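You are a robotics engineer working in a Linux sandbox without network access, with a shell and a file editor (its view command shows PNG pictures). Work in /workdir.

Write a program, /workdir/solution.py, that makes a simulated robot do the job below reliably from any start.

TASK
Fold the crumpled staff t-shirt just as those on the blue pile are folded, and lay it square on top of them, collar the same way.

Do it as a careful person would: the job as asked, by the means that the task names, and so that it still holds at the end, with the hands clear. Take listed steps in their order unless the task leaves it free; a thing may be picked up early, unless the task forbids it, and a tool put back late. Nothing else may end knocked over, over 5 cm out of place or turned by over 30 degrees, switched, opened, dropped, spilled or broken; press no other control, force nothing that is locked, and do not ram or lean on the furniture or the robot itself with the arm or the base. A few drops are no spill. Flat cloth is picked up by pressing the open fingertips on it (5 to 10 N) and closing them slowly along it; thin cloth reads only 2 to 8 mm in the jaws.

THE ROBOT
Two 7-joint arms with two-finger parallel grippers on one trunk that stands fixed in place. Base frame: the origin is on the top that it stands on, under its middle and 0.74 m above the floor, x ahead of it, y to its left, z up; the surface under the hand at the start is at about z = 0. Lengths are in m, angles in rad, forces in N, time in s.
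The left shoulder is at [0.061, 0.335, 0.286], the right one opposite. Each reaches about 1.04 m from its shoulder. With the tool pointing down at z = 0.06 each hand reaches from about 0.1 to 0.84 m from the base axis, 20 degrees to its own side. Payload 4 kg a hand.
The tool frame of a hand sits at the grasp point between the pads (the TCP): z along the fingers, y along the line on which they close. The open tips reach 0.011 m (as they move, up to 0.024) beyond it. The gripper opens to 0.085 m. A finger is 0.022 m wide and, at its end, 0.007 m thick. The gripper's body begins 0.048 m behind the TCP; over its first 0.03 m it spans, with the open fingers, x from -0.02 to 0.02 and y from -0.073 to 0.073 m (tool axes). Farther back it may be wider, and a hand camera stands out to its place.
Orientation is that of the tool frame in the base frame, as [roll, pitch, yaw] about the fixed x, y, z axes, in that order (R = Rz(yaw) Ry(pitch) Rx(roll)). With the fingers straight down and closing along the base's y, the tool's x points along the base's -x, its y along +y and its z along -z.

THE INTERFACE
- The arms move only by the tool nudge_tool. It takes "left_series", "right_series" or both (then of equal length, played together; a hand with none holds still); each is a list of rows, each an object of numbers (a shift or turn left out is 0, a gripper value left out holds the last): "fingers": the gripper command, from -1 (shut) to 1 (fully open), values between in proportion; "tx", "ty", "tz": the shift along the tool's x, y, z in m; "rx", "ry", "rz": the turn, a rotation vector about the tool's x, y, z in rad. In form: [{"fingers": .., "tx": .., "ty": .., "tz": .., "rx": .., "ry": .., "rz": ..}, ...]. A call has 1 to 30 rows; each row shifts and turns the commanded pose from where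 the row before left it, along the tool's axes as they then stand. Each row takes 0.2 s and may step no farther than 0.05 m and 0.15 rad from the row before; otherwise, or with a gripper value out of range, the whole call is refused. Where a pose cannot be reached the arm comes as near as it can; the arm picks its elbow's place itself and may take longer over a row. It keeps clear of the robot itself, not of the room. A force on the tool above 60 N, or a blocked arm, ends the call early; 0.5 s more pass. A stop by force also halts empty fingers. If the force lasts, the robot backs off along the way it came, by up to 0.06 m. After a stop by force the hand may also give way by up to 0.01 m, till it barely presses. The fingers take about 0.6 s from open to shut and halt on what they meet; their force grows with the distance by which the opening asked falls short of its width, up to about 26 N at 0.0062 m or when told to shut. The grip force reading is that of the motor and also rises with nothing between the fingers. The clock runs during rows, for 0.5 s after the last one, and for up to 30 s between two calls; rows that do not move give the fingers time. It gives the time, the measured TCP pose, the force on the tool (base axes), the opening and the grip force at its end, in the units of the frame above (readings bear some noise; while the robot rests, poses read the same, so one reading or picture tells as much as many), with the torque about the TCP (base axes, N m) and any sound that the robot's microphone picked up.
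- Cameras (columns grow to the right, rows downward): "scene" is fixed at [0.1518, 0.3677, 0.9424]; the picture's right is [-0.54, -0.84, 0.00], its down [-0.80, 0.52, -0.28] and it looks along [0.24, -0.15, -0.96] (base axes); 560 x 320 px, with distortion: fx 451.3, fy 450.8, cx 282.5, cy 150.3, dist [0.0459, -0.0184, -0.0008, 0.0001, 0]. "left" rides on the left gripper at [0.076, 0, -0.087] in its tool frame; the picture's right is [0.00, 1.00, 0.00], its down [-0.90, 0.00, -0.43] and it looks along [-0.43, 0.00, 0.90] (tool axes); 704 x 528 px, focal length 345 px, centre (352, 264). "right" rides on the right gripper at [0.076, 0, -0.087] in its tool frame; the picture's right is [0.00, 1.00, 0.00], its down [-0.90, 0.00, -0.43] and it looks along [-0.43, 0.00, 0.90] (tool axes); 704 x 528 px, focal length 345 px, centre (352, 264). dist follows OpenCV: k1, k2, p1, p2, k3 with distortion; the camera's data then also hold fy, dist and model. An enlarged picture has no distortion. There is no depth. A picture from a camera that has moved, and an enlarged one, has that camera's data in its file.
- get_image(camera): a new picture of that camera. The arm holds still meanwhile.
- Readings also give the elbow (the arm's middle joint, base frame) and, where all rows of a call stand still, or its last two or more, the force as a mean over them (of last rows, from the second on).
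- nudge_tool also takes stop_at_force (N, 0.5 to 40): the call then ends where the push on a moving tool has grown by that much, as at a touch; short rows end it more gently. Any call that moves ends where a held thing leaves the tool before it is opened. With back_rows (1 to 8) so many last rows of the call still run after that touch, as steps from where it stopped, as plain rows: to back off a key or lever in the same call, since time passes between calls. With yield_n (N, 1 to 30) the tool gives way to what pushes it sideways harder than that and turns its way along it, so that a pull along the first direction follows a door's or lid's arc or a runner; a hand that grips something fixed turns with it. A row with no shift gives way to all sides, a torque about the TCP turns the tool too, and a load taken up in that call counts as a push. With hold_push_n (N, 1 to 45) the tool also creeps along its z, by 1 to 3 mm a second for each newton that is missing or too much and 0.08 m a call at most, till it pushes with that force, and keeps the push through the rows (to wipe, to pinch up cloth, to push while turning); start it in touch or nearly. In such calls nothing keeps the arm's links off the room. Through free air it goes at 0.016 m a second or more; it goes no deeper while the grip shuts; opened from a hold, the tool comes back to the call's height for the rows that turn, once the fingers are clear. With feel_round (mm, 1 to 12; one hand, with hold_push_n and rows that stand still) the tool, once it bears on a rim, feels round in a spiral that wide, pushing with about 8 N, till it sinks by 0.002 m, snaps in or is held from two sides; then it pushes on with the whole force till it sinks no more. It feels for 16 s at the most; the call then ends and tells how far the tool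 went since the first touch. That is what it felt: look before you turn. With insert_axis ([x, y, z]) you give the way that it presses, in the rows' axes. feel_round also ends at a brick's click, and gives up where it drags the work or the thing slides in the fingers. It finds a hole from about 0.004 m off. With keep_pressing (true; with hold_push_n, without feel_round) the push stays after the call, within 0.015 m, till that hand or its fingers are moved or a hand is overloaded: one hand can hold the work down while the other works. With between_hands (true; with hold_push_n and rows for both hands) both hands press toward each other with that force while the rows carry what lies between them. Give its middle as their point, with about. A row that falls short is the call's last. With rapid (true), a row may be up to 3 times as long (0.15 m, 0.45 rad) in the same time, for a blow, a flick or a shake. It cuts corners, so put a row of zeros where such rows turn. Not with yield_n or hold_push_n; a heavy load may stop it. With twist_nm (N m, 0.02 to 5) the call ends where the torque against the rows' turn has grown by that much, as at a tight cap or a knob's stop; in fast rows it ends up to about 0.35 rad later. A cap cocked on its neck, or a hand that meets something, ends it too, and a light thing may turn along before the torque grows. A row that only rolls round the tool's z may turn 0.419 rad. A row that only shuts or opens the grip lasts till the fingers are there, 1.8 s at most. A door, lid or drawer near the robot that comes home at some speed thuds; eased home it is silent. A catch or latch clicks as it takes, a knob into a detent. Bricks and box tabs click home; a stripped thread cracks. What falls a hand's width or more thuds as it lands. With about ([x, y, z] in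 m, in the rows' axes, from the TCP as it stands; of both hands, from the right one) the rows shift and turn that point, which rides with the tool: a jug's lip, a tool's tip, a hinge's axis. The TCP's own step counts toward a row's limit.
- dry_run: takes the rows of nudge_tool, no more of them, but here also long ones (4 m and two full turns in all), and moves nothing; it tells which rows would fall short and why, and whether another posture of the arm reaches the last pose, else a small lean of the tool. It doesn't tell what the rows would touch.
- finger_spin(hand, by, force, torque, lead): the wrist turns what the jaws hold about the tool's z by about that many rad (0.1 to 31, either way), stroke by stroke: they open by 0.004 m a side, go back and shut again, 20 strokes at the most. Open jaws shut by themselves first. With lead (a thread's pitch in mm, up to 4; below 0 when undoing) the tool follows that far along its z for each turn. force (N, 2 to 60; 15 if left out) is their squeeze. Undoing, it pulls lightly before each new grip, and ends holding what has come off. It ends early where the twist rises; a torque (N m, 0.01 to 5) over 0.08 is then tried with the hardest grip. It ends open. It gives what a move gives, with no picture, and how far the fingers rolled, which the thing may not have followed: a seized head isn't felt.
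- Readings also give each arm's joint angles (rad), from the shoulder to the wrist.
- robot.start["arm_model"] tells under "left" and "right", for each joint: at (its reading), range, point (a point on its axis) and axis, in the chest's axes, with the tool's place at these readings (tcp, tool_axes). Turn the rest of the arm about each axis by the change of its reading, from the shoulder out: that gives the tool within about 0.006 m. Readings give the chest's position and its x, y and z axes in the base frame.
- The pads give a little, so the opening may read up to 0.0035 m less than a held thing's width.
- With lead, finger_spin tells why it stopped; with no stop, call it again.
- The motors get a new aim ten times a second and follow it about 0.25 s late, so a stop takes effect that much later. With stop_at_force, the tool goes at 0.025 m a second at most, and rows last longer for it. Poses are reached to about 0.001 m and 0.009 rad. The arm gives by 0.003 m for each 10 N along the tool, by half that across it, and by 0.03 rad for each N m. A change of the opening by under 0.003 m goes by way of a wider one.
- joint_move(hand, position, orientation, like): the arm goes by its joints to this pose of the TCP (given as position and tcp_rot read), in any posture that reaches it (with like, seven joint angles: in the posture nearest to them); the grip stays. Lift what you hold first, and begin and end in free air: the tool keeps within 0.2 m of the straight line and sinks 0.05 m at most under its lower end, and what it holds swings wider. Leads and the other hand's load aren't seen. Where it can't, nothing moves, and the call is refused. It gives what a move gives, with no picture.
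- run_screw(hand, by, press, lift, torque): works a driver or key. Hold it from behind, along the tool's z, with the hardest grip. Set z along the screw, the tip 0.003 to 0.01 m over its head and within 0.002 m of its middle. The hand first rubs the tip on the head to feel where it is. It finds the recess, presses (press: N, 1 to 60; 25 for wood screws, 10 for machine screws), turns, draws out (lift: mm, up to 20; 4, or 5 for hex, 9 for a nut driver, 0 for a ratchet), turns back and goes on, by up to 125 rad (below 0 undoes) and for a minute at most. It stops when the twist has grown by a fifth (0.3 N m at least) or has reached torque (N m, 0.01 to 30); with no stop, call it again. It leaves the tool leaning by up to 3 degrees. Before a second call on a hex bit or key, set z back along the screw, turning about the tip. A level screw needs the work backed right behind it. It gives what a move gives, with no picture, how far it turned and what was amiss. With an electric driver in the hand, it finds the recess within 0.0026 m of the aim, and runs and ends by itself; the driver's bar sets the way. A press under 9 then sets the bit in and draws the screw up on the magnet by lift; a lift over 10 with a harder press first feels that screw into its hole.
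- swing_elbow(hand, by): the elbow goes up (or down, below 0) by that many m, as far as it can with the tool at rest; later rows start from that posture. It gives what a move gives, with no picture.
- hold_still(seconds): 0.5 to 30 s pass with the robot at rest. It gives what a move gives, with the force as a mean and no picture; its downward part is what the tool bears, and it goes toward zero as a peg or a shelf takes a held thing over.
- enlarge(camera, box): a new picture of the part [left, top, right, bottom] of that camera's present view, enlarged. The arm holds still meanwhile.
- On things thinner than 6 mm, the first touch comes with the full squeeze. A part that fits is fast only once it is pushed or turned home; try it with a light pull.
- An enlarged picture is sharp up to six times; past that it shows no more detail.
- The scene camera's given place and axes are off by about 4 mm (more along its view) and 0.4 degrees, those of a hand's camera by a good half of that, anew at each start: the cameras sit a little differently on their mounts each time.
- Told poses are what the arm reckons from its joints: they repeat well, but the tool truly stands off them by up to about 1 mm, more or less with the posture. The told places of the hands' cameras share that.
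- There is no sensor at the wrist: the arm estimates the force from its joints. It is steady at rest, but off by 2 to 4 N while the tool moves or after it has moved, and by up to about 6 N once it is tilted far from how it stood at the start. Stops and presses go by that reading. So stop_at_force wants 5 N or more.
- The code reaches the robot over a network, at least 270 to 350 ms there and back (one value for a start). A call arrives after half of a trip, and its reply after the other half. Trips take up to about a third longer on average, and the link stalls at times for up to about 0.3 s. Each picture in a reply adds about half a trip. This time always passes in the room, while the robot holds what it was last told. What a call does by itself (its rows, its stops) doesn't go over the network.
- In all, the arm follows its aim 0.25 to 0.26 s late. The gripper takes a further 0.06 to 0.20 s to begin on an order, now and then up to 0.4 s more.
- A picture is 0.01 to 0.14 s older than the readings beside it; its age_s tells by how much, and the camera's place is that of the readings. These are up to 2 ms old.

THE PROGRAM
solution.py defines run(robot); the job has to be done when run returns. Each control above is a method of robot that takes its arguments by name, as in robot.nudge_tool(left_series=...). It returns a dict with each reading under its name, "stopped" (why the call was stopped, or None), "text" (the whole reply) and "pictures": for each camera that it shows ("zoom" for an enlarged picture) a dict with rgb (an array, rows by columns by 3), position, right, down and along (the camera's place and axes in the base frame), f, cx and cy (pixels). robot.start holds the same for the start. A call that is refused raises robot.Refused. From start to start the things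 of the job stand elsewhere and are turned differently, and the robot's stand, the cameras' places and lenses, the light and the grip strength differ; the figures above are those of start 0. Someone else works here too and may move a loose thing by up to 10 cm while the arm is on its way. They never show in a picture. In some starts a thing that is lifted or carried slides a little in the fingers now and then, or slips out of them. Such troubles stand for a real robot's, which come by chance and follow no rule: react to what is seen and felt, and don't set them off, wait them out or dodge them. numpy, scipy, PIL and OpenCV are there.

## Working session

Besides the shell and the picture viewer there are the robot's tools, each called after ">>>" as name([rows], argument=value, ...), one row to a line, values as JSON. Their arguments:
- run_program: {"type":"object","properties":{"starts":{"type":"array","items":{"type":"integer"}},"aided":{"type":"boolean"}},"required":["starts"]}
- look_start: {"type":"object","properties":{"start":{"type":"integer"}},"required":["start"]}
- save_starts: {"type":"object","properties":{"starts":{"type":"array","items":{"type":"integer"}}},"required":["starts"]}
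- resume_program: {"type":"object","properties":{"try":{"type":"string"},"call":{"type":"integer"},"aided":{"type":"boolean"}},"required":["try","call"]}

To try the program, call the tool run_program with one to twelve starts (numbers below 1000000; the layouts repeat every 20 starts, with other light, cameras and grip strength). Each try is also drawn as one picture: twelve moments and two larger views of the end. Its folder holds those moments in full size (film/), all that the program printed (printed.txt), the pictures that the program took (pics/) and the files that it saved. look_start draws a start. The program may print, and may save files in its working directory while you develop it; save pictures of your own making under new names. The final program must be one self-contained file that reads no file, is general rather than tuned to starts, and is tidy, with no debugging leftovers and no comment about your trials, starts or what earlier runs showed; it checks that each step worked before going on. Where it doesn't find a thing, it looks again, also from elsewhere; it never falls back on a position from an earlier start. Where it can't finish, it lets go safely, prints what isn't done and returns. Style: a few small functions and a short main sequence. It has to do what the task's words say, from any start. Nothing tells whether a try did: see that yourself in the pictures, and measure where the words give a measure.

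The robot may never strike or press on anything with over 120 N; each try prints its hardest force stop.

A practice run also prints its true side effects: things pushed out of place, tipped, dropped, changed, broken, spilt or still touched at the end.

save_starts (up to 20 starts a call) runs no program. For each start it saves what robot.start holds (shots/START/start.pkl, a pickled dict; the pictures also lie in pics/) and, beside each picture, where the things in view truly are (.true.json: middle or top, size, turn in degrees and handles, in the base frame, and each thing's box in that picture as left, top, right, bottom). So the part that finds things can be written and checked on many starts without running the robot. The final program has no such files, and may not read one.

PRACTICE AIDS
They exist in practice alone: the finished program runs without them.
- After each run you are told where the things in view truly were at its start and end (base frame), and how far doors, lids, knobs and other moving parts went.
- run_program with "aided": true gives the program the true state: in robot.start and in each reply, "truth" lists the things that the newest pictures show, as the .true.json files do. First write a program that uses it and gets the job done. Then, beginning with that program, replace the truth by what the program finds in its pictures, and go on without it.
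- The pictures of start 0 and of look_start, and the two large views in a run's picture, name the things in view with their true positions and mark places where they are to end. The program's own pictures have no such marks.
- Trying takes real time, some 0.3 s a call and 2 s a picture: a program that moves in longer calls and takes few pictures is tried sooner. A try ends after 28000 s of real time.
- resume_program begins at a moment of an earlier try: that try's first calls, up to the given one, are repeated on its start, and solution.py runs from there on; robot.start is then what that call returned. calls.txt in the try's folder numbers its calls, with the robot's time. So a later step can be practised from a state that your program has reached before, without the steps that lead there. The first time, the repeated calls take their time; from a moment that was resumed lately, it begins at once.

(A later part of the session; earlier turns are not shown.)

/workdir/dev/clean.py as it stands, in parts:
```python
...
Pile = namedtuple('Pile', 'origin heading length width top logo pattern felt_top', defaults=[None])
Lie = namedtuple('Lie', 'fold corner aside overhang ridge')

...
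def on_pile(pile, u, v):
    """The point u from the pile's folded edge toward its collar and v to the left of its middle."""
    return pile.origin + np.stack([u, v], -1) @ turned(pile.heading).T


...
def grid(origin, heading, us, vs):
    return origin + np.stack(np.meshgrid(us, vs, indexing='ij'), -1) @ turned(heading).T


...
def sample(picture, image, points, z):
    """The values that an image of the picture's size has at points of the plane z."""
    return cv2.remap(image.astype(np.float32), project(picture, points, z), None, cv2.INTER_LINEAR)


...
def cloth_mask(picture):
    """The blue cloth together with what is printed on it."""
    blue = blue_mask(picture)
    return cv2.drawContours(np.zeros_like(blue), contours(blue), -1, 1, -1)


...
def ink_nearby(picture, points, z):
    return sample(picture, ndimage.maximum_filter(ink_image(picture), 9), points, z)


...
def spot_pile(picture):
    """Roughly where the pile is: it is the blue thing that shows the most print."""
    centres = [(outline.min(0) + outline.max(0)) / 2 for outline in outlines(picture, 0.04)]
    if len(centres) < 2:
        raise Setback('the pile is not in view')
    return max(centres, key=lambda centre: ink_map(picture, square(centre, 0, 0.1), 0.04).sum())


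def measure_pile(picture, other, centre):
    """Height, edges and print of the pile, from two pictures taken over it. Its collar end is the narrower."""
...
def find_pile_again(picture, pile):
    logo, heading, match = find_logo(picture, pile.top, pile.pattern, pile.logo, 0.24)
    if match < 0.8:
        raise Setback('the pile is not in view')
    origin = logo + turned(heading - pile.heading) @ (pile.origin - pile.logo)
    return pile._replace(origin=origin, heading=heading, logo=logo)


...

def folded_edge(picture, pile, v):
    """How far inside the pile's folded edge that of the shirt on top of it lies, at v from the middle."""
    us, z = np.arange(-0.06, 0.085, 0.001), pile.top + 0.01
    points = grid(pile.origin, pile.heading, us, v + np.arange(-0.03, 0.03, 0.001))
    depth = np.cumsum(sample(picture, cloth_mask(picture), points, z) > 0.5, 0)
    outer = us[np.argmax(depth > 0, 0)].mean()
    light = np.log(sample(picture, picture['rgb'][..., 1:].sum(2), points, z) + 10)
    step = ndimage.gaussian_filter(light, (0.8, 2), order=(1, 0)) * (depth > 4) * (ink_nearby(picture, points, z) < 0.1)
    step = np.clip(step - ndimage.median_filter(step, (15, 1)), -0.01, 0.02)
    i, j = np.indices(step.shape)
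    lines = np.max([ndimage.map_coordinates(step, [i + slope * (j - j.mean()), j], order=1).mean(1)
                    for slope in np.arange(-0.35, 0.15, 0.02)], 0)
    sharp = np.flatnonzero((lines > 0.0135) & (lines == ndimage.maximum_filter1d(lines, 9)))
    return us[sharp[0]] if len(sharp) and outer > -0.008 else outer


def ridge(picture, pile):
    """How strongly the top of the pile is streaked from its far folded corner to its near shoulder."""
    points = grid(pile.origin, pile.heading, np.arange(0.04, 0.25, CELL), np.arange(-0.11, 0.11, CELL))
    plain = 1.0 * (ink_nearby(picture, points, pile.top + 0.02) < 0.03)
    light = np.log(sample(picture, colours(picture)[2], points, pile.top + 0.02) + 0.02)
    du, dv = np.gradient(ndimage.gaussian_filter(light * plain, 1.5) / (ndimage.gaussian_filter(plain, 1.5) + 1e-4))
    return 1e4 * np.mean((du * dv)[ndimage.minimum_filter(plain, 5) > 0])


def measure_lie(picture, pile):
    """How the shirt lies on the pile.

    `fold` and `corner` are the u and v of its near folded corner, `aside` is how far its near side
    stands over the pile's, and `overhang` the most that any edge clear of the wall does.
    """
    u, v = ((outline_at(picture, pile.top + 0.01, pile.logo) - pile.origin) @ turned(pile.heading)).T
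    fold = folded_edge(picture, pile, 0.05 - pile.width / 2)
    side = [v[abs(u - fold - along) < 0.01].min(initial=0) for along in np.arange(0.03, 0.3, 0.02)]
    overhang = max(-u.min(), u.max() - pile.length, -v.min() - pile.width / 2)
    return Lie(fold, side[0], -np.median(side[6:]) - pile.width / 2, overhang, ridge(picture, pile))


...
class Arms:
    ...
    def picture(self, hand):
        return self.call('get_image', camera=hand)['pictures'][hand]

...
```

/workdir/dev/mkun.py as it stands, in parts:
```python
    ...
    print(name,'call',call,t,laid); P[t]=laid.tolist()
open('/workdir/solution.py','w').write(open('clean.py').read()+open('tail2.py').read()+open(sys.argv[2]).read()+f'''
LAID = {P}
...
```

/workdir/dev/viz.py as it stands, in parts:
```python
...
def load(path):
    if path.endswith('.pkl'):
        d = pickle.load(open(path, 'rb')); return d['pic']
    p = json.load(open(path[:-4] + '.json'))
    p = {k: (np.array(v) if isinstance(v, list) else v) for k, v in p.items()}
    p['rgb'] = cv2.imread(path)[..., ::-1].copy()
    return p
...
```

View /workdir/dev/oa.png

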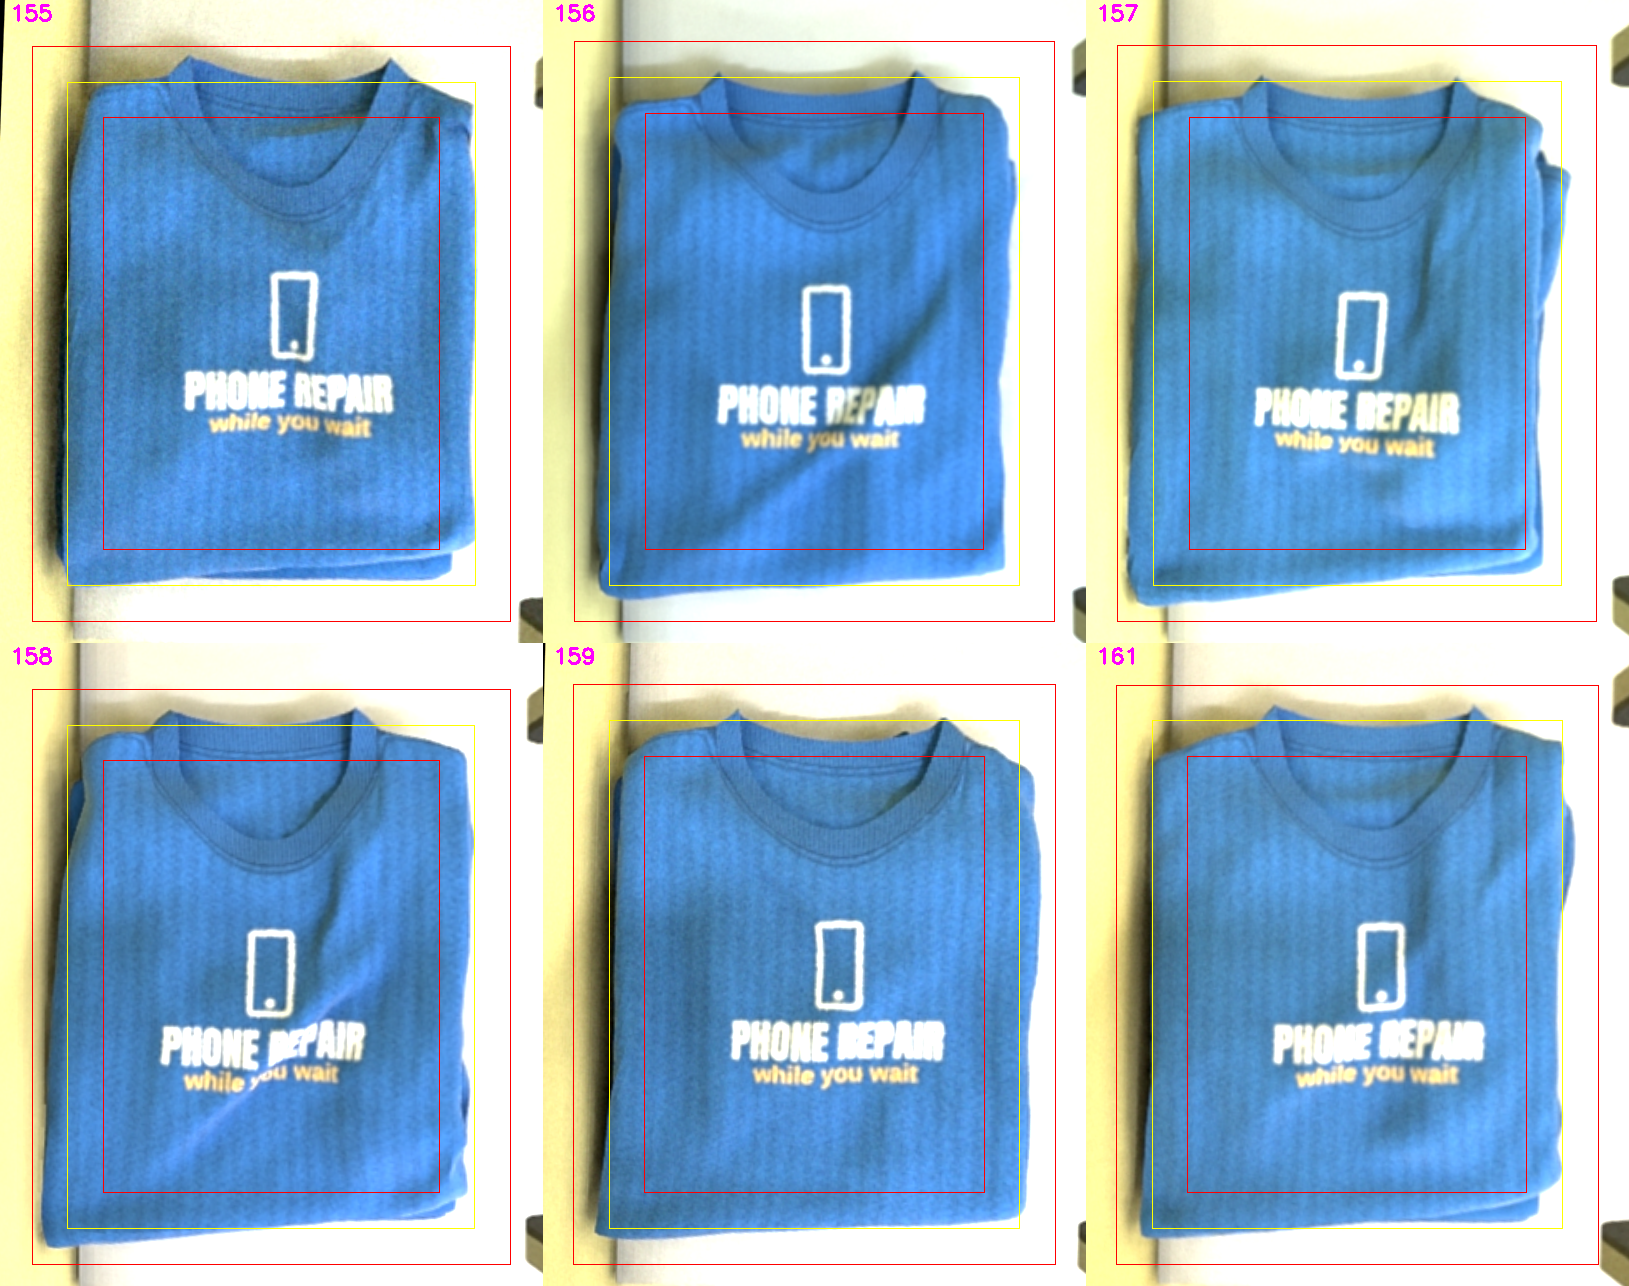

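View /workdir/dev/ob.png

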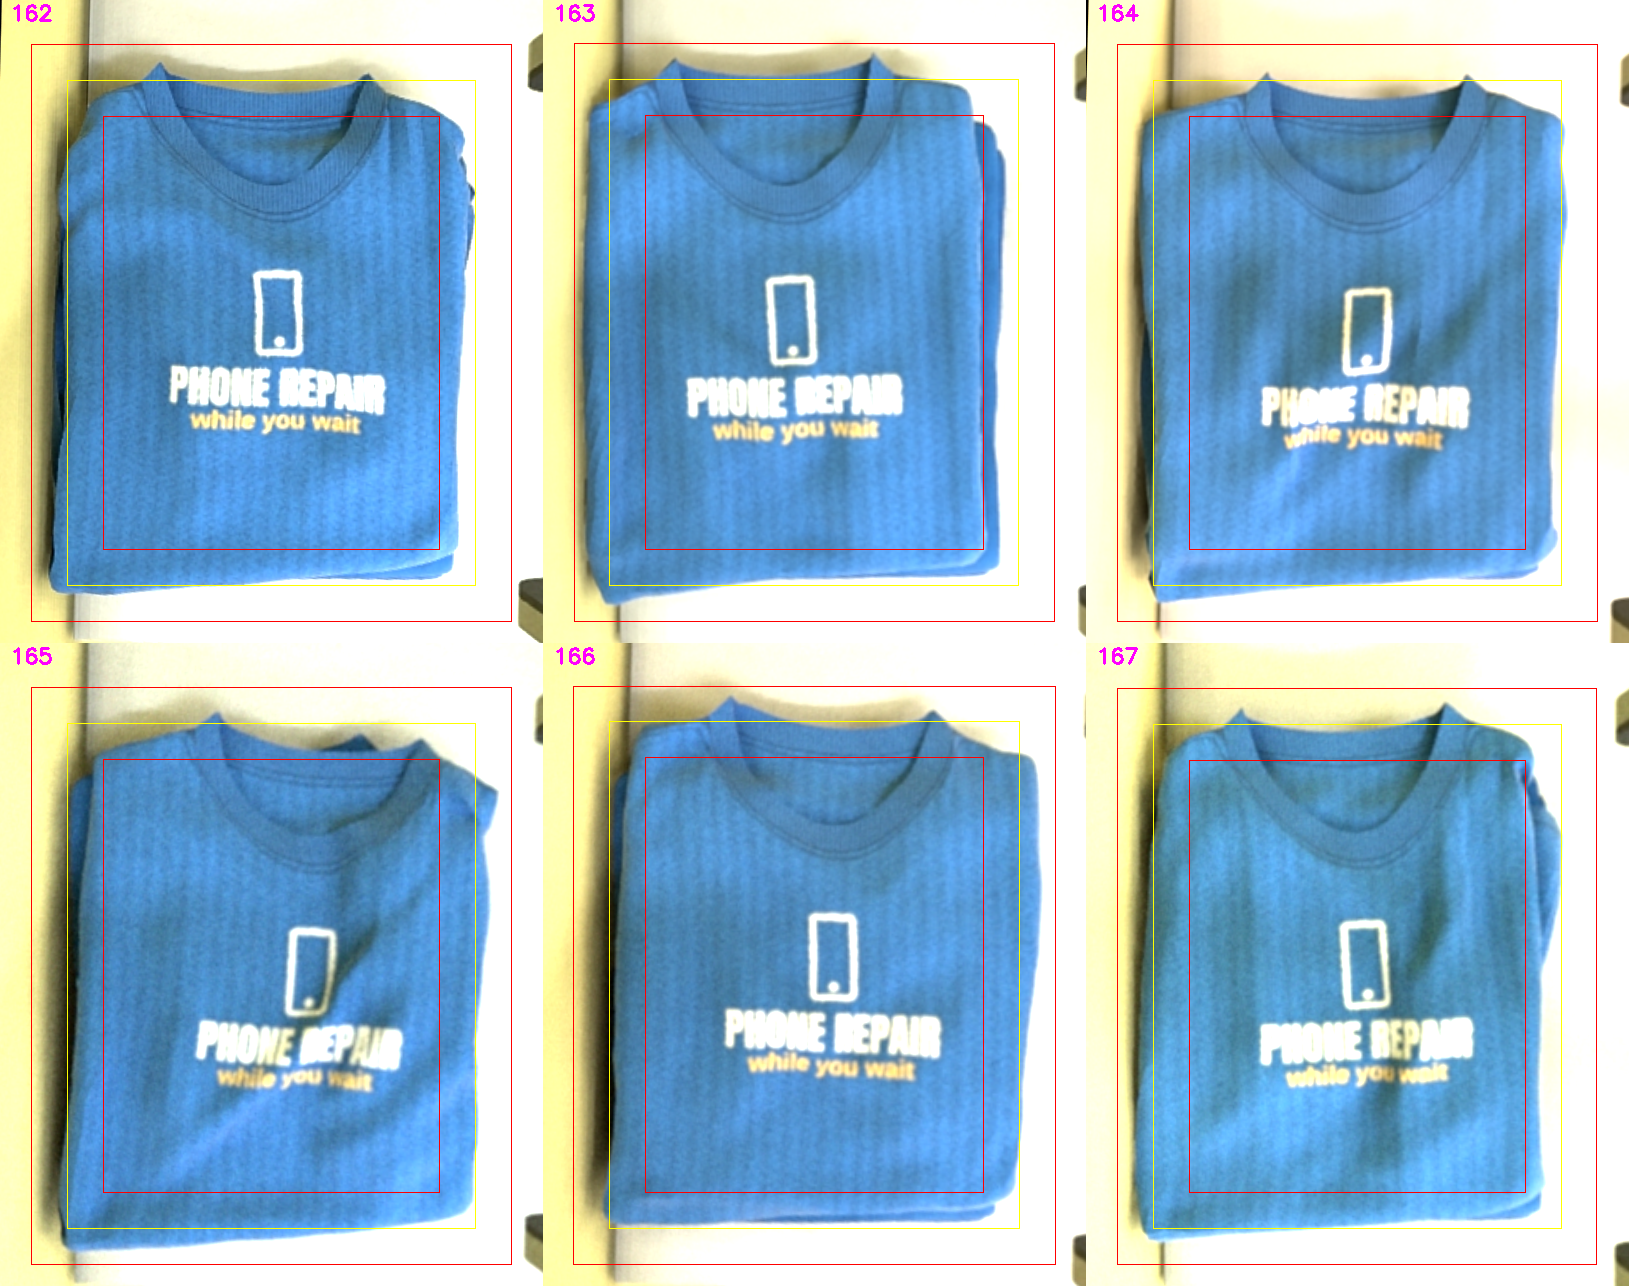

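View /workdir/runs/048_start157/film.png

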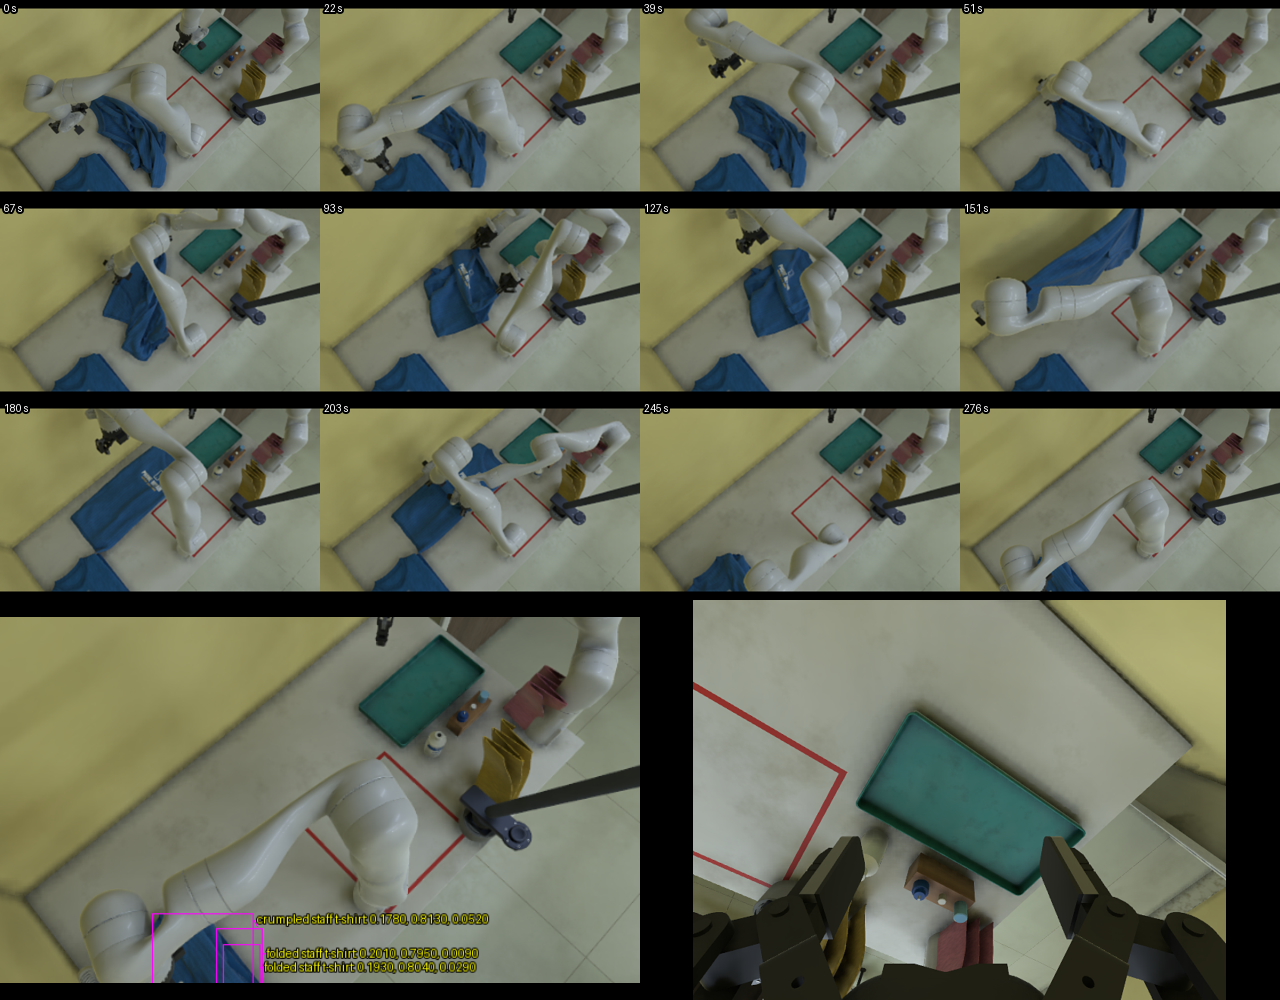

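```bash
cd /workdir/dev; ls ../runs/048_start157/film ../runs/048_start157
```

```text
../runs/048_start157:
calls.txt
film
film.png
p_v0_left.pkl
p_v1_left.pkl
p_v2_left.pkl
p_v2a_left.pkl
p_v3_left.pkl
p_v4_left.pkl
p_v4b_left.pkl
p_v4c_left.pkl
p_v4d_left.pkl
p_vp_left.pkl
p_vs_left.pkl
p_vsb_left.pkl
p_vsc_left.pkl
pics
printed.txt
solution.py

../runs/048_start157/film:
00_0s.png
01_22s.png
02_39s.png
03_51s.png
04_67s.png
05_93s.png
06_127s.png
07_151s.png
08_180s.png
09_203s.png
10_245s.png
11_276s.png
```

View /workdir/dev/o_both.png

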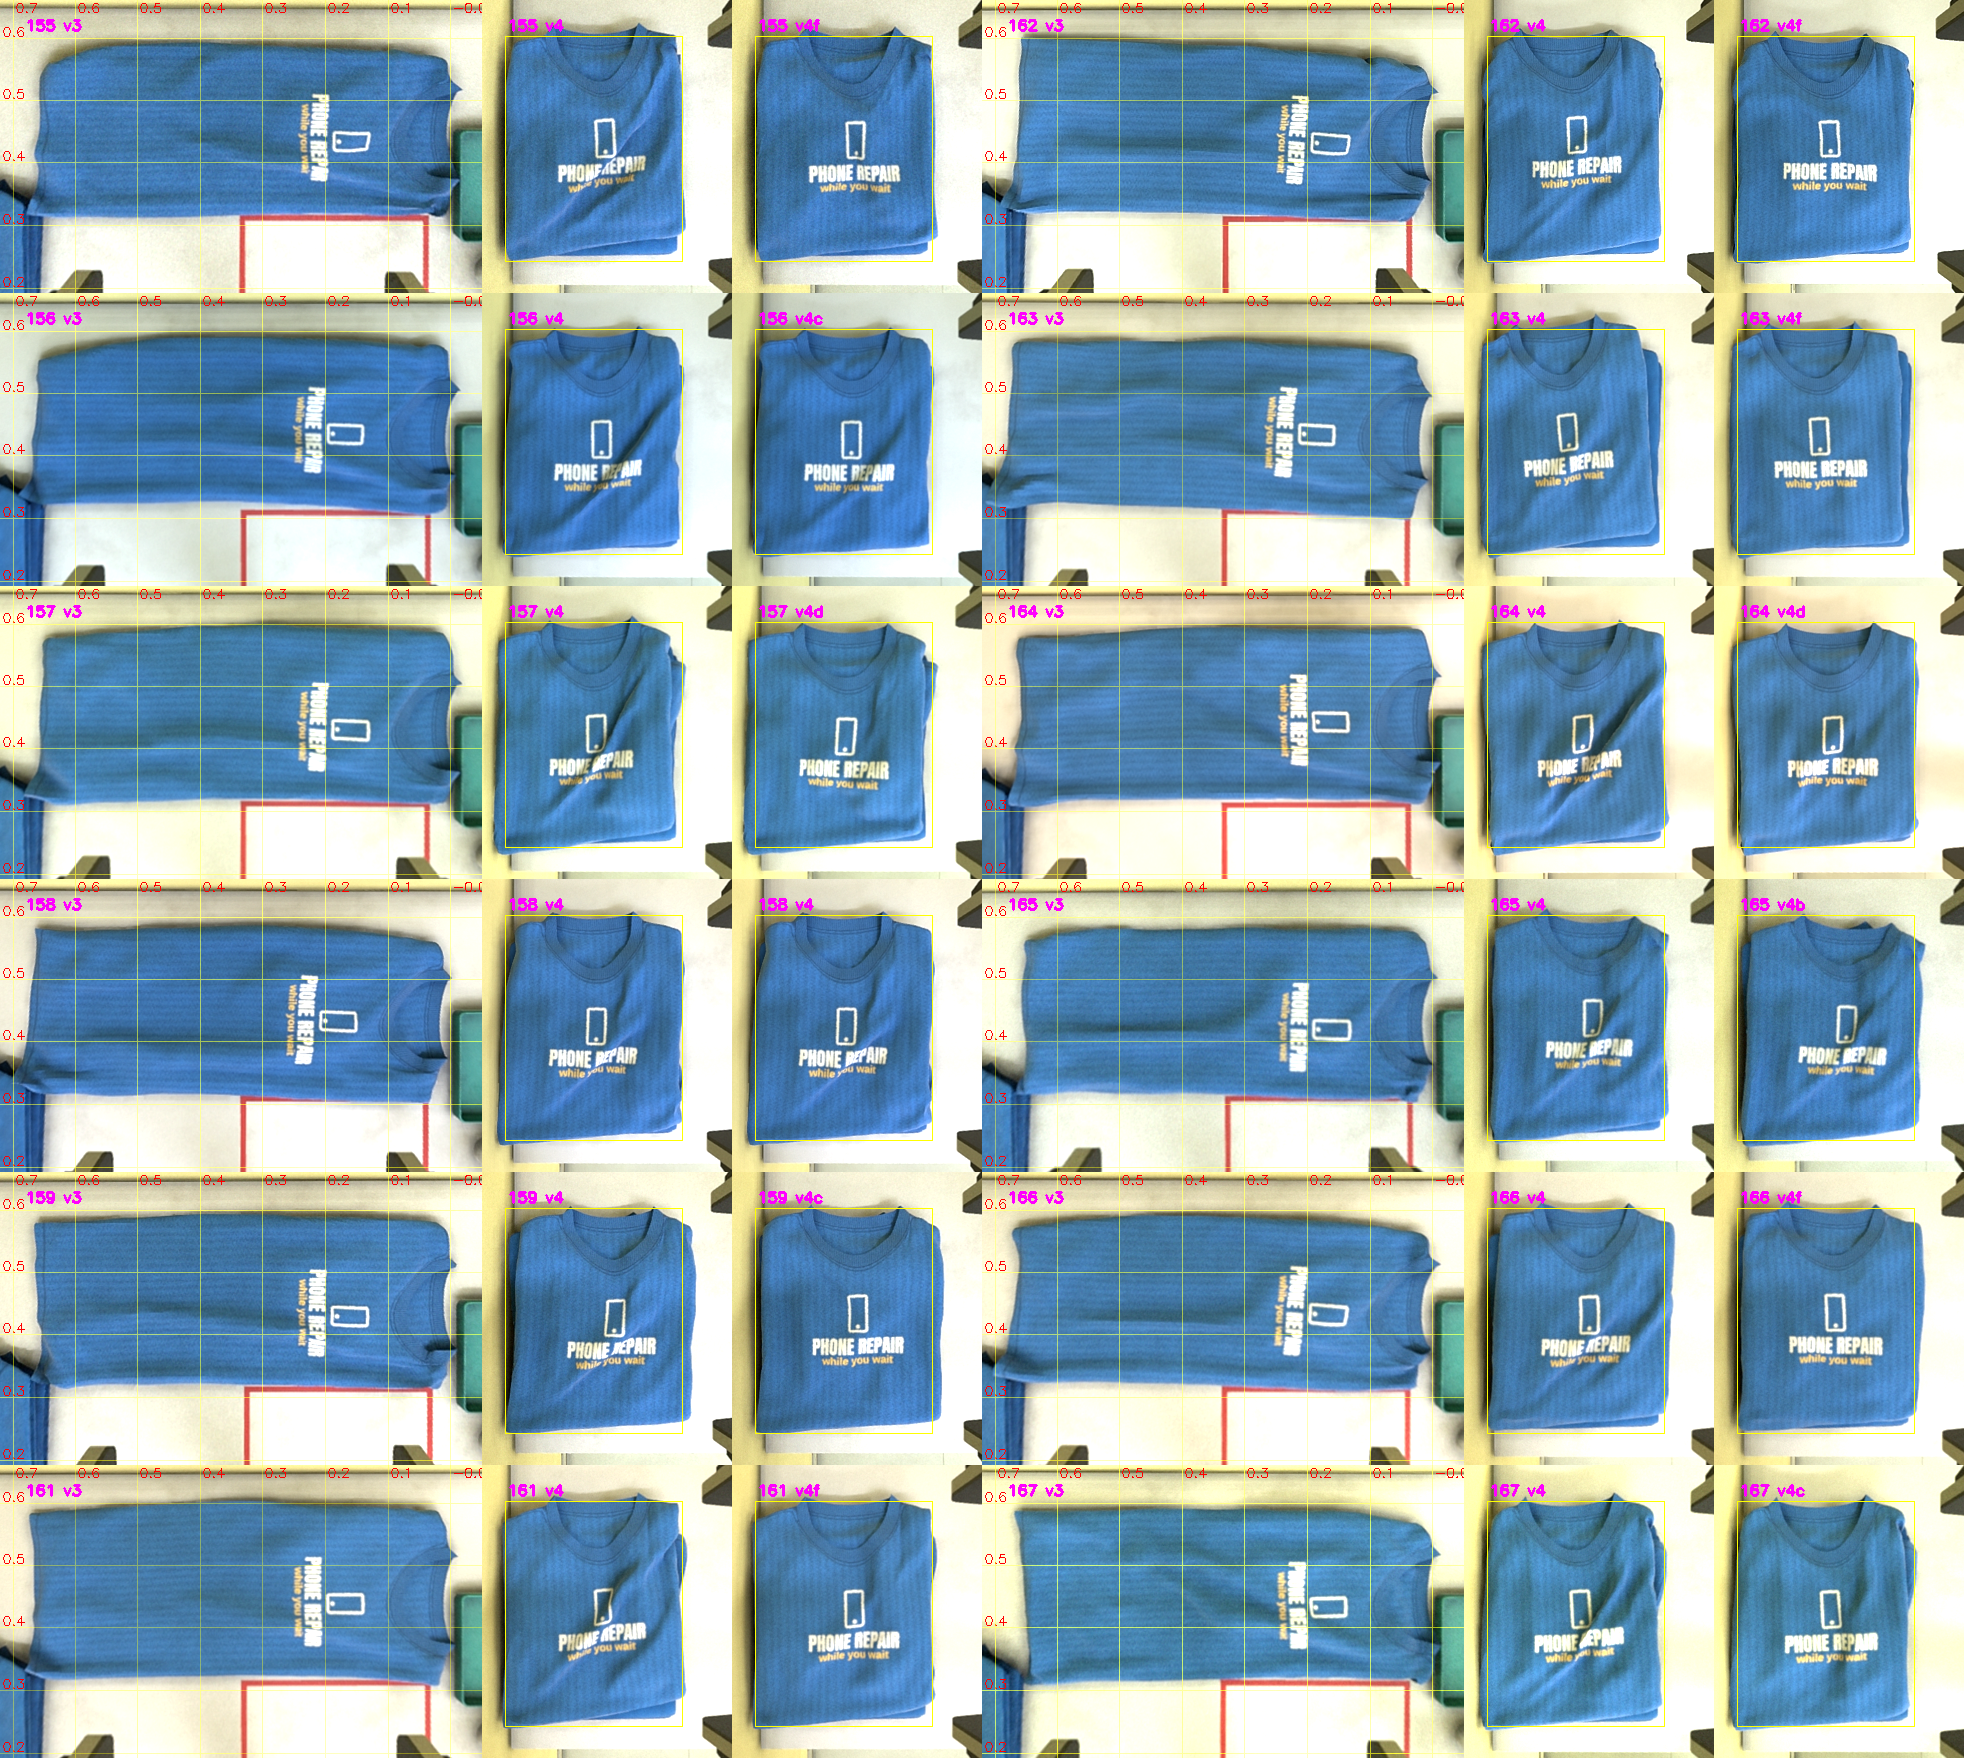

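```bash
cd /workdir/dev; python3 - <<'E'
s=open('clean.py').read()
def rep(a,b):
    global s
    assert s.count(a)==1,(a,s.count(a)); s=s.replace(a,b)
rep('''def folded_edge(picture, pile, v):
    """How far inside the pile's folded edge that of the shirt on top of it lies, at v from the middle."""
    us, z = np.arange(-0.06, 0.085, 0.001), pile.top + 0.01
    points = grid(pile.origin, pile.heading, us, v + np.arange(-0.03, 0.03, 0.001))
''','''def top_edge(picture, pile, place, heading, depth):
    """How far inside a place on the pile's edge the topmost cloth begins, looking along a heading to some depth."""
    us, z = np.arange(-0.06, depth, 0.001), pile.top + 0.01
    points = grid(on_pile(pile, *place), pile.heading + heading, us, np.arange(-0.03, 0.03, 0.001))
''')
rep("""    depth = np.cumsum(sample(picture, cloth_mask(picture), points, z) > 0.5, 0)
    outer = us[np.argmax(depth > 0, 0)].mean()
""","""    cloth = np.cumsum(sample(picture, cloth_mask(picture), points, z) > 0.5, 0)
    outer = us[np.argmax(cloth > 0, 0)].mean()
""")
rep("* (depth > 4) *","* (cloth > 4) *")
rep("folded_edge(picture, pile, 0.05 - pile.width / 2)","top_edge(picture, pile, (0, 0.05 - pile.width / 2), 0, 0.085)")
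open('c2.py','w').write(s)
E
cat > t24.py <<'E'
import sys,glob,pickle,numpy as np,cv2
from c2 import *
from multiprocessing import Pool
def one(d):
    g=lambda t:pickle.load(open(f'{d}/p_{t}_left.pkl','rb'))['pic']
    pile=find_pile_again(g('vp'),measure_pile(g('vsc'),g('vsb'),spot_pile(g('vs'))))
    names=sorted(glob.glob(d+'/p_v4*_left.pkl'),key=lambda n:n.split('/p_')[1].split('_')[0])
    P=[pickle.load(open(n,'rb'))['pic'] for n in names]
    return d[-3:],pile,P
if __name__=='__main__':
    R=Pool(4).map(one,sorted(glob.glob('/workdir/runs/04[78]_start*')))
    pickle.dump([(s,tuple(p),P) for s,p,P in R],open('/tmp/fin.pkl','wb'))
E
time python3 t24.py; cat > t25.py <<'E'
import pickle,numpy as np,cv2
from c2 import *
R=pickle.load(open('/tmp/fin.pkl','rb')); ims=[]
for s,pile,P in R:
    pile=Pile(*pile); out=[]
    for k,p in enumerate(P):
        us=np.arange(-0.06,0.055,0.001); z=pile.top+.01
        points=grid(on_pile(pile,0.265,-pile.width/2),pile.heading+90,us,np.arange(-0.03,0.03,0.001))
        cloth=np.cumsum(sample(p,cloth_mask(p),points,z)>0.5,0); outer=us[np.argmax(cloth>0,0)].mean()
        light=np.log(sample(p,p['rgb'][...,1:].sum(2),points,z)+10)
        step=ndimage.gaussian_filter(light,(0.8,2),order=(1,0))*(cloth>4)*(ink_nearby(p,points,z)<0.1)
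        step=np.clip(step-ndimage.median_filter(step,(15,1)),-0.01,0.02); i,j=np.indices(step.shape)
        lines=np.max([ndimage.map_coordinates(step,[i+sl*(j-j.mean()),j],order=1).mean(1) for sl in np.arange(-0.35,0.15,0.02)],0)
        pk=np.flatnonzero((lines>0.008)&(lines==ndimage.maximum_filter1d(lines,9)))
        out.append('%d:'%round(outer*1000)+','.join('%d(%d)'%(round(us[q]*1000),round(lines[q]*1000)) for q in pk))
    print(s,'  '.join(out))
    r=0.0005; im=sample(p,p['rgb'],grid(pile.origin,pile.heading,np.arange(0.37,0.17,-r),np.arange(-pile.width/2+0.07,-pile.width/2-0.04,-r)),z)[...,::-1]
    b=im[...,0][im[...,0]>im[...,2]*1.5]; im=np.clip(im*200/np.median(b),0,255).astype(np.uint8).copy()
    for m in (0,10,20,30,40): cv2.line(im,(140-2*m,205),(140-2*m,215),(0,0,255),1)
    cv2.line(im,(140,0),(140,400),(0,200,200),1); cv2.putText(im,s,(5,20),0,.7,(255,0,255),2); ims.append(im[:400,:220])
cv2.imwrite('o.png',np.vstack([np.hstack(ims[i:i+8]) for i in range(0,24,8)]))
E
time python3 t25.py
```

```text
143 5:17(18),22(17),34(16),48(16)  5:15(20),21(13),33(17),47(16)
144 -2:10(13),22(16),34(14),46(14)  -7:12(14),24(13),37(13)  -7:1(10),14(16),26(14),40(14)
145 -13:-1(15),7(10),19(13),31(14),44(15),53(10)  -12:-3(16),12(15),23(11),36(19),47(13)  -12:-2(13),8(15),20(15),32(20),44(15)  -12:-3(13),7(14),18(11),30(19),43(16)  -12:-5(16),5(12),27(17),40(12)  -13:-6(11),3(13),14(11),25(15),36(12),49(9)
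146 -3:14(14),25(19),36(17),45(19)  -6:-2(11),8(16),20(19),33(16),43(19),53(12)
147 5:11(20),23(10),35(16),47(17)  5:10(20),23(11),35(17),47(16)  5:10(20),21(12),33(16),46(16)
148 -1:13(19),29(13),41(14),52(10)  -1:13(19),27(9),40(16),51(12)
149 -11:7(14),20(16),31(17),43(17),53(9)  -13:9(15),21(18),32(17),44(18)
150 -9:2(20),15(16),27(16),48(14)  -8:2(20),16(14),27(16),38(8),49(13)
151 4:9(16),17(12),31(20),32(20),45(16),54(9)  4:9(15),17(12),29(20),30(20),31(20),43(14),53(11)
152 -9:5(14),17(17),29(12),42(16),53(8)  -8:8(12),20(17),32(15),46(16)
153 -2:4(20),13(15),27(15),40(16),51(11)  -3:2(16),11(13),24(16),38(15),49(13)  -3:2(17),11(13),24(16),37(16),49(15)  -3:2(16),11(13),24(15),37(16),49(14)  -3:1(10),9(12),23(16),36(18),48(15)  -3:1(12),9(14),23(16),36(16),48(15)
154 7:24(20),25(20),34(11),47(16)  7:21(20),22(20),29(12),42(14),53(12)  7:19(20),20(20),27(14),38(13),49(18)  7:16(20),23(10),35(13),46(20)
155 0:21(17),31(17),41(13),51(12)  -2:17(16),27(14),39(13),50(15)  -2:17(15),27(17),39(14),50(15)  -2:16(15),27(16),39(13),49(16)  -2:16(17),26(16),39(10),50(17)  -3:15(15),25(16),37(16),49(15)
156 2:17(10),30(14),42(14),53(8)  2:5(9),16(13),29(13),42(15),52(10)  1:4(9),15(14),29(16),41(14),52(10)
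157 -3:17(20),18(20),30(11),44(17)  -3:15(20),16(20),27(14),40(15)  -5:13(20),14(20),24(13),38(16),50(13)  -5:12(20),22(13),35(12),48(16)
158 0:17(11),28(16),41(17),53(9)
159 -19:4(17),17(16),30(14),42(13)  -18:-7(12),6(18),19(13),32(13),45(16)  -16:-2(14),11(17),25(13),40(15),52(8)
161 -9:7(20),19(9),26(16),37(11),52(10)  -9:6(19),27(16),42(10),53(11)  -9:-1(20),15(11),27(16),38(13),51(14)  -10:-1(20),14(14),26(15),37(15),50(14)  -9:-2(20),13(16),25(17),37(15),49(15)  -9:-2(20),13(13),25(15),36(16),50(15)
162 2:8(17),13(11),27(12),40(18)  2:6(13),24(13),36(19),50(10)  1:4(12),22(12),34(19),47(12)  0:4(11),21(11),33(19),47(12)  1:4(12),21(14),33(19),46(13)  1:4(10),21(14),33(18),46(12)
163 7:13(20),31(20),32(20),41(13),53(9)  8:13(19),27(20),28(20),48(17)  8:13(20),25(20),45(16)  8:13(20),25(20),45(15)  8:13(20),25(20),44(15)  8:13(20),24(19),44(15)
164 -1:21(9),34(13),45(10)  -4:19(12),31(14),44(12),53(12)  -5:18(13),31(16),44(12),53(14)  -6:16(13),29(18),42(13),53(13)
165 -3:16(13),27(14),40(11)  -11:5(14),19(15),32(13),45(13)
166 -17:2(15),15(17),28(15),40(13),53(10)  -19:1(17),14(15),26(16),39(18)  -19:-1(14),12(14),25(13),37(15),51(8)  -18:3(17),16(14),29(17),41(14)  -16:-5(11),8(15),21(12),35(13),47(14)  -17:6(15),21(14),33(14),45(15)
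167 -1:17(20),18(20),32(12),44(15),53(8)  -1:16(20),17(20),30(14),42(13),53(12)  -1:16(20),17(20),18(20),30(15),42(16),52(10)
real	0m11.162s
user	0m20.525s
sys	0m1.082s

real	0m13.688s
user	0m13.086s
sys	0m0.754s
```

View /workdir/dev/o.png

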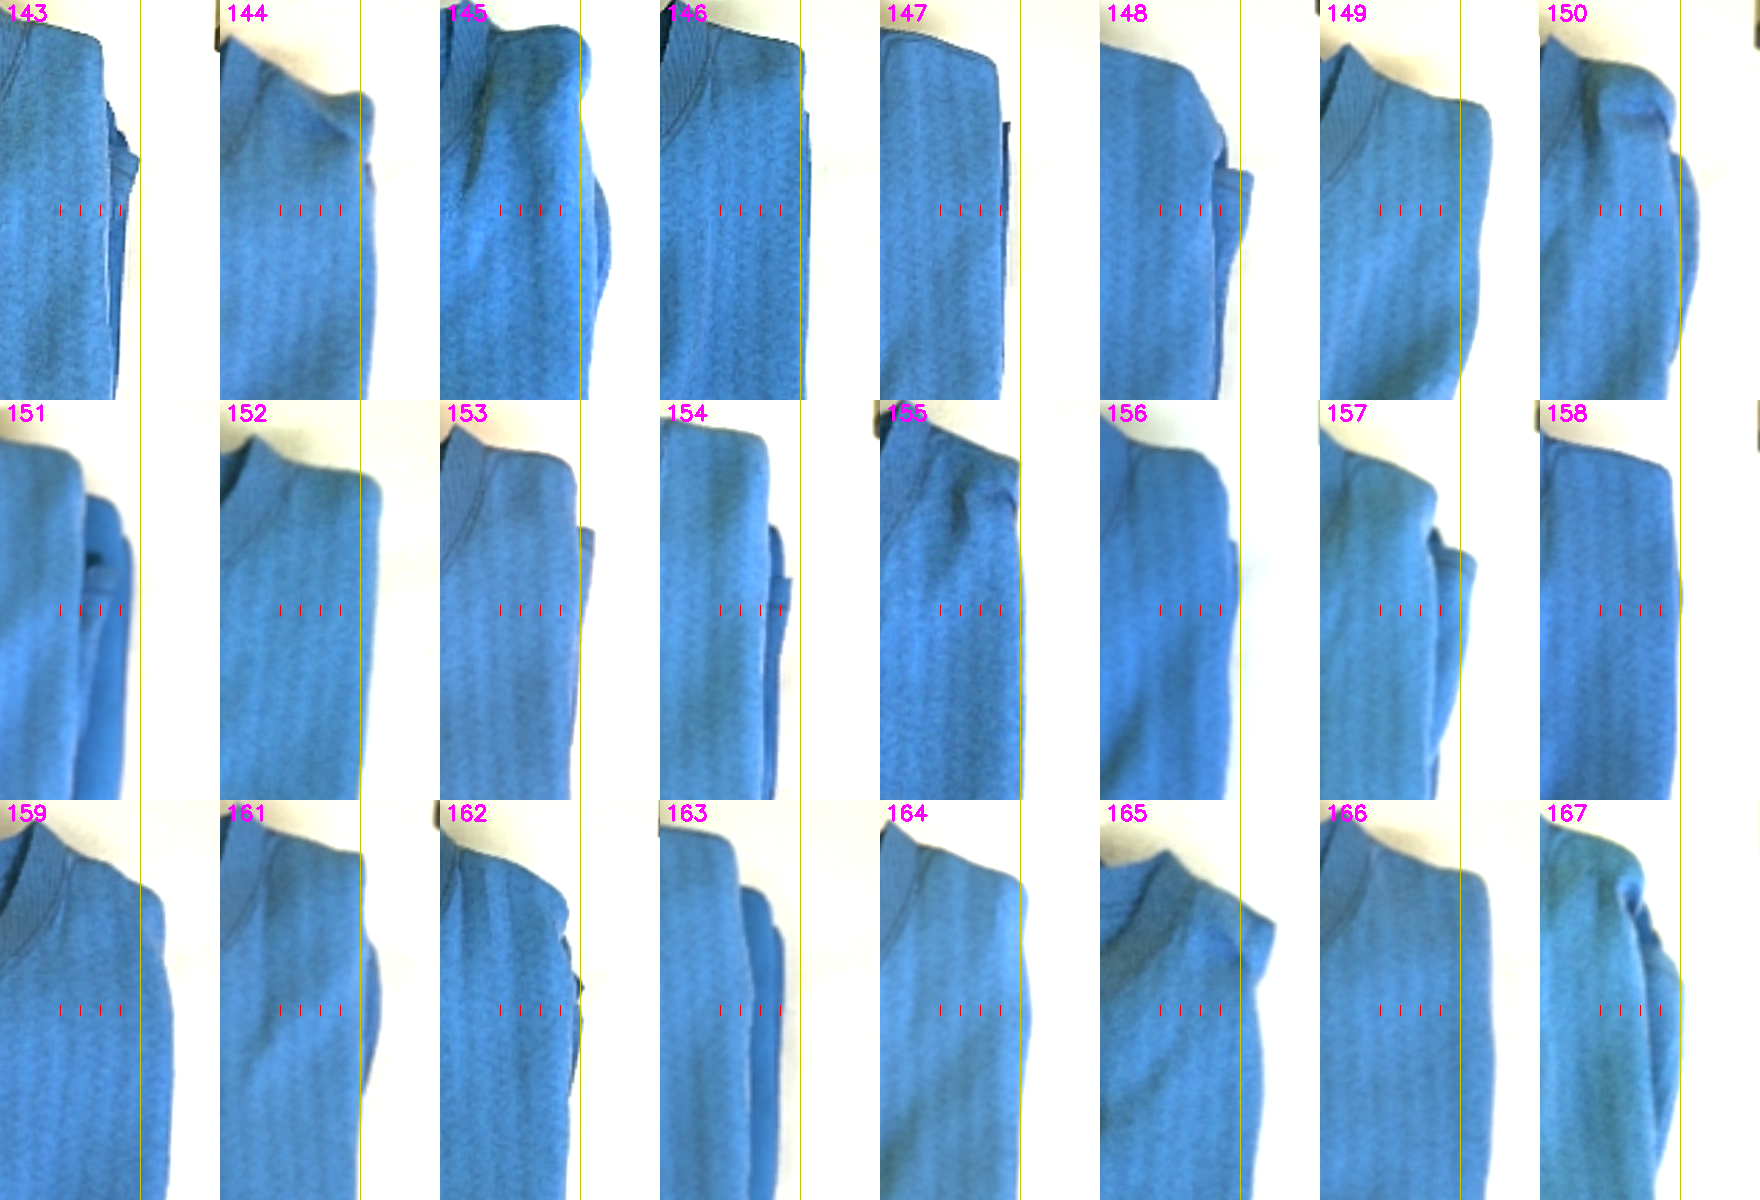

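```bash
cd /workdir/dev; python3 - <<'E'
s=open('clean.py').read()
def rep(a,b):
    global s
    assert s.count(a)==1,(a,s.count(a)); s=s.replace(a,b)
a=s.index('def folded_edge'); b=s.index('def ridge')
s=s[:a]+'''def layer_edges(picture, pile, place, heading, depth, contrast):
    """How far inside a place on the pile's edge the cloth begins, and where the layers on top of that do."""
    us, z = np.arange(-0.06, depth, 0.001), pile.top + 0.01
    points = grid(on_pile(pile, *place), pile.heading + heading, us, np.arange(-0.03, 0.03, 0.001))
    cloth = np.cumsum(sample(picture, cloth_mask(picture), points, z) > 0.5, 0)
    light = np.log(sample(picture, picture['rgb'][..., 1:].sum(2), points, z) + 10)
    step = ndimage.gaussian_filter(light, (0.8, 2), order=(1, 0)) * (cloth > 4) * (ink_nearby(picture, points, z) < 0.1)
    step = np.clip(step - ndimage.median_filter(step, (15, 1)), -0.01, 1.48 * contrast)
    i, j = np.indices(step.shape)
    lines = np.max([ndimage.map_coordinates(step, [i + slope * (j - j.mean()), j], order=1).mean(1)
                    for slope in np.arange(-0.35, 0.15, 0.02)], 0)
    return us[np.argmax(cloth > 0, 0)].mean(), us[(lines > contrast) & (lines == ndimage.maximum_filter1d(lines, 9))]


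'''+s[b:]
rep("""    fold = folded_edge(picture, pile, 0.05 - pile.width / 2)
""","""    outer, layers = layer_edges(picture, pile, (0, 0.05 - pile.width / 2), 0, 0.085, 0.0135)
    fold = min(layers, default=outer) if outer > -0.008 else outer
    outer, layers = layer_edges(picture, pile, (pile.length - 0.09, -pile.width / 2), 90, 0.042, 0.027)
    inset = max(layers, default=outer) - min(outer, 0)
""")
rep("-np.median(side[6:]) - pile.width / 2, overhang,","-np.median(side[6:]) - pile.width / 2, inset, overhang,")
rep("'fold corner aside overhang ridge'","'fold corner aside inset overhang ridge'")
rep("""    stands over the pile's, and `overhang` the most that any edge clear of the wall does.
""","""    stands over the pile's and `overhang` the most that any edge clear of the wall does. `inset` is
    how much shows from under its near shoulder.
""")
open('c2.py','w').write(s)
E
cat > t26.py <<'E'
import pickle,numpy as np,cv2
import c2; from c2 import *
import clean
R=pickle.load(open('/tmp/fin.pkl','rb'))
for s,pile,P in R:
    pile=Pile(*pile); out=[]
    for p in (P[0],P[-1]):
        a=(p,pile,(pile.length-.09,-pile.width/2),90,.042)
        out.append('%d: '%round(1000*layer_edges(*a,.02)[0])+' '.join(str(np.round(layer_edges(*a,c)[1]*1000).astype(int).tolist()) for c in (.02,.023,.027,.032,.04)))
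    print(s,round(pile.length,3),' || '.join(out))
E
time python3 t26.py
```

```text
143 0.355 5: [17] [17] [17] [17] [17] || 5: [15, 33] [15] [15] [15] [15]
144 0.352 -2: [] [] [] [] [] || -8: [] [] [] [] []
145 0.355 -13: [-1] [-1] [-1] [-1] [-1] || -13: [] [] [] [] []
146 0.354 -3: [25, 36] [25] [] [] [] || -6: [20] [20] [] [] []
147 0.353 5: [11] [11] [11] [11] [11] || 5: [10, 33] [10] [10] [10] [10]
148 0.355 -1: [13] [13] [13] [13] [13] || -1: [13] [13] [13] [13] [13]
149 0.355 -11: [] [] [] [] [] || -13: [21] [] [] [] []
150 0.354 -9: [2] [2] [2] [2] [2] || -8: [2] [2] [2] [2] [2]
151 0.352 4: [9, 31, 32] [31, 32] [32] [32] [32] || 4: [30] [30] [30] [30] [30]
152 0.353 -9: [] [] [] [] [] || -8: [] [] [] [] []
153 0.355 -2: [4] [4] [4] [4] [4] || -3: [] [] [] [] []
154 0.355 7: [24, 25] [24, 25] [24, 25] [24, 25] [24, 25] || 7: [16] [16] [16] [16] [16]
155 0.352 0: [31] [] [] [] [] || -3: [25] [] [] [] []
156 0.356 2: [] [] [] [] [] || 1: [] [] [] [] []
157 0.353 -3: [18] [18] [18] [18] [18] || -5: [12] [12] [12] [12] [12]
158 0.352 0: [] [] [] [] [] || 0: [] [] [] [] []
159 0.356 -19: [] [] [] [] [] || -16: [] [] [] [] []
161 0.356 -9: [7] [7] [7] [7] [7] || -9: [-2] [-2] [-2] [-2] [-2]
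162 0.354 2: [7] [7] [7] [7] [7] || 1: [33] [33] [] [] []
163 0.354 7: [13, 31, 32] [13, 31] [13, 31] [13, 31] [13, 31] || 8: [13, 24] [13, 24] [13, 24] [13, 24] [13, 24]
164 0.354 0: [] [] [] [] [] || -6: [] [] [] [] []
165 0.354 -3: [] [] [] [] [] || -11: [] [] [] [] []
166 0.355 -17: [] [] [] [] [] || -17: [] [] [] [] []
167 0.353 -2: [17, 18] [17, 18] [17, 18] [17] [18] || -2: [16, 17] [16, 17] [16, 17] [16, 17] [17]
real	0m44.579s
user	0m42.107s
sys	0m2.344s
```

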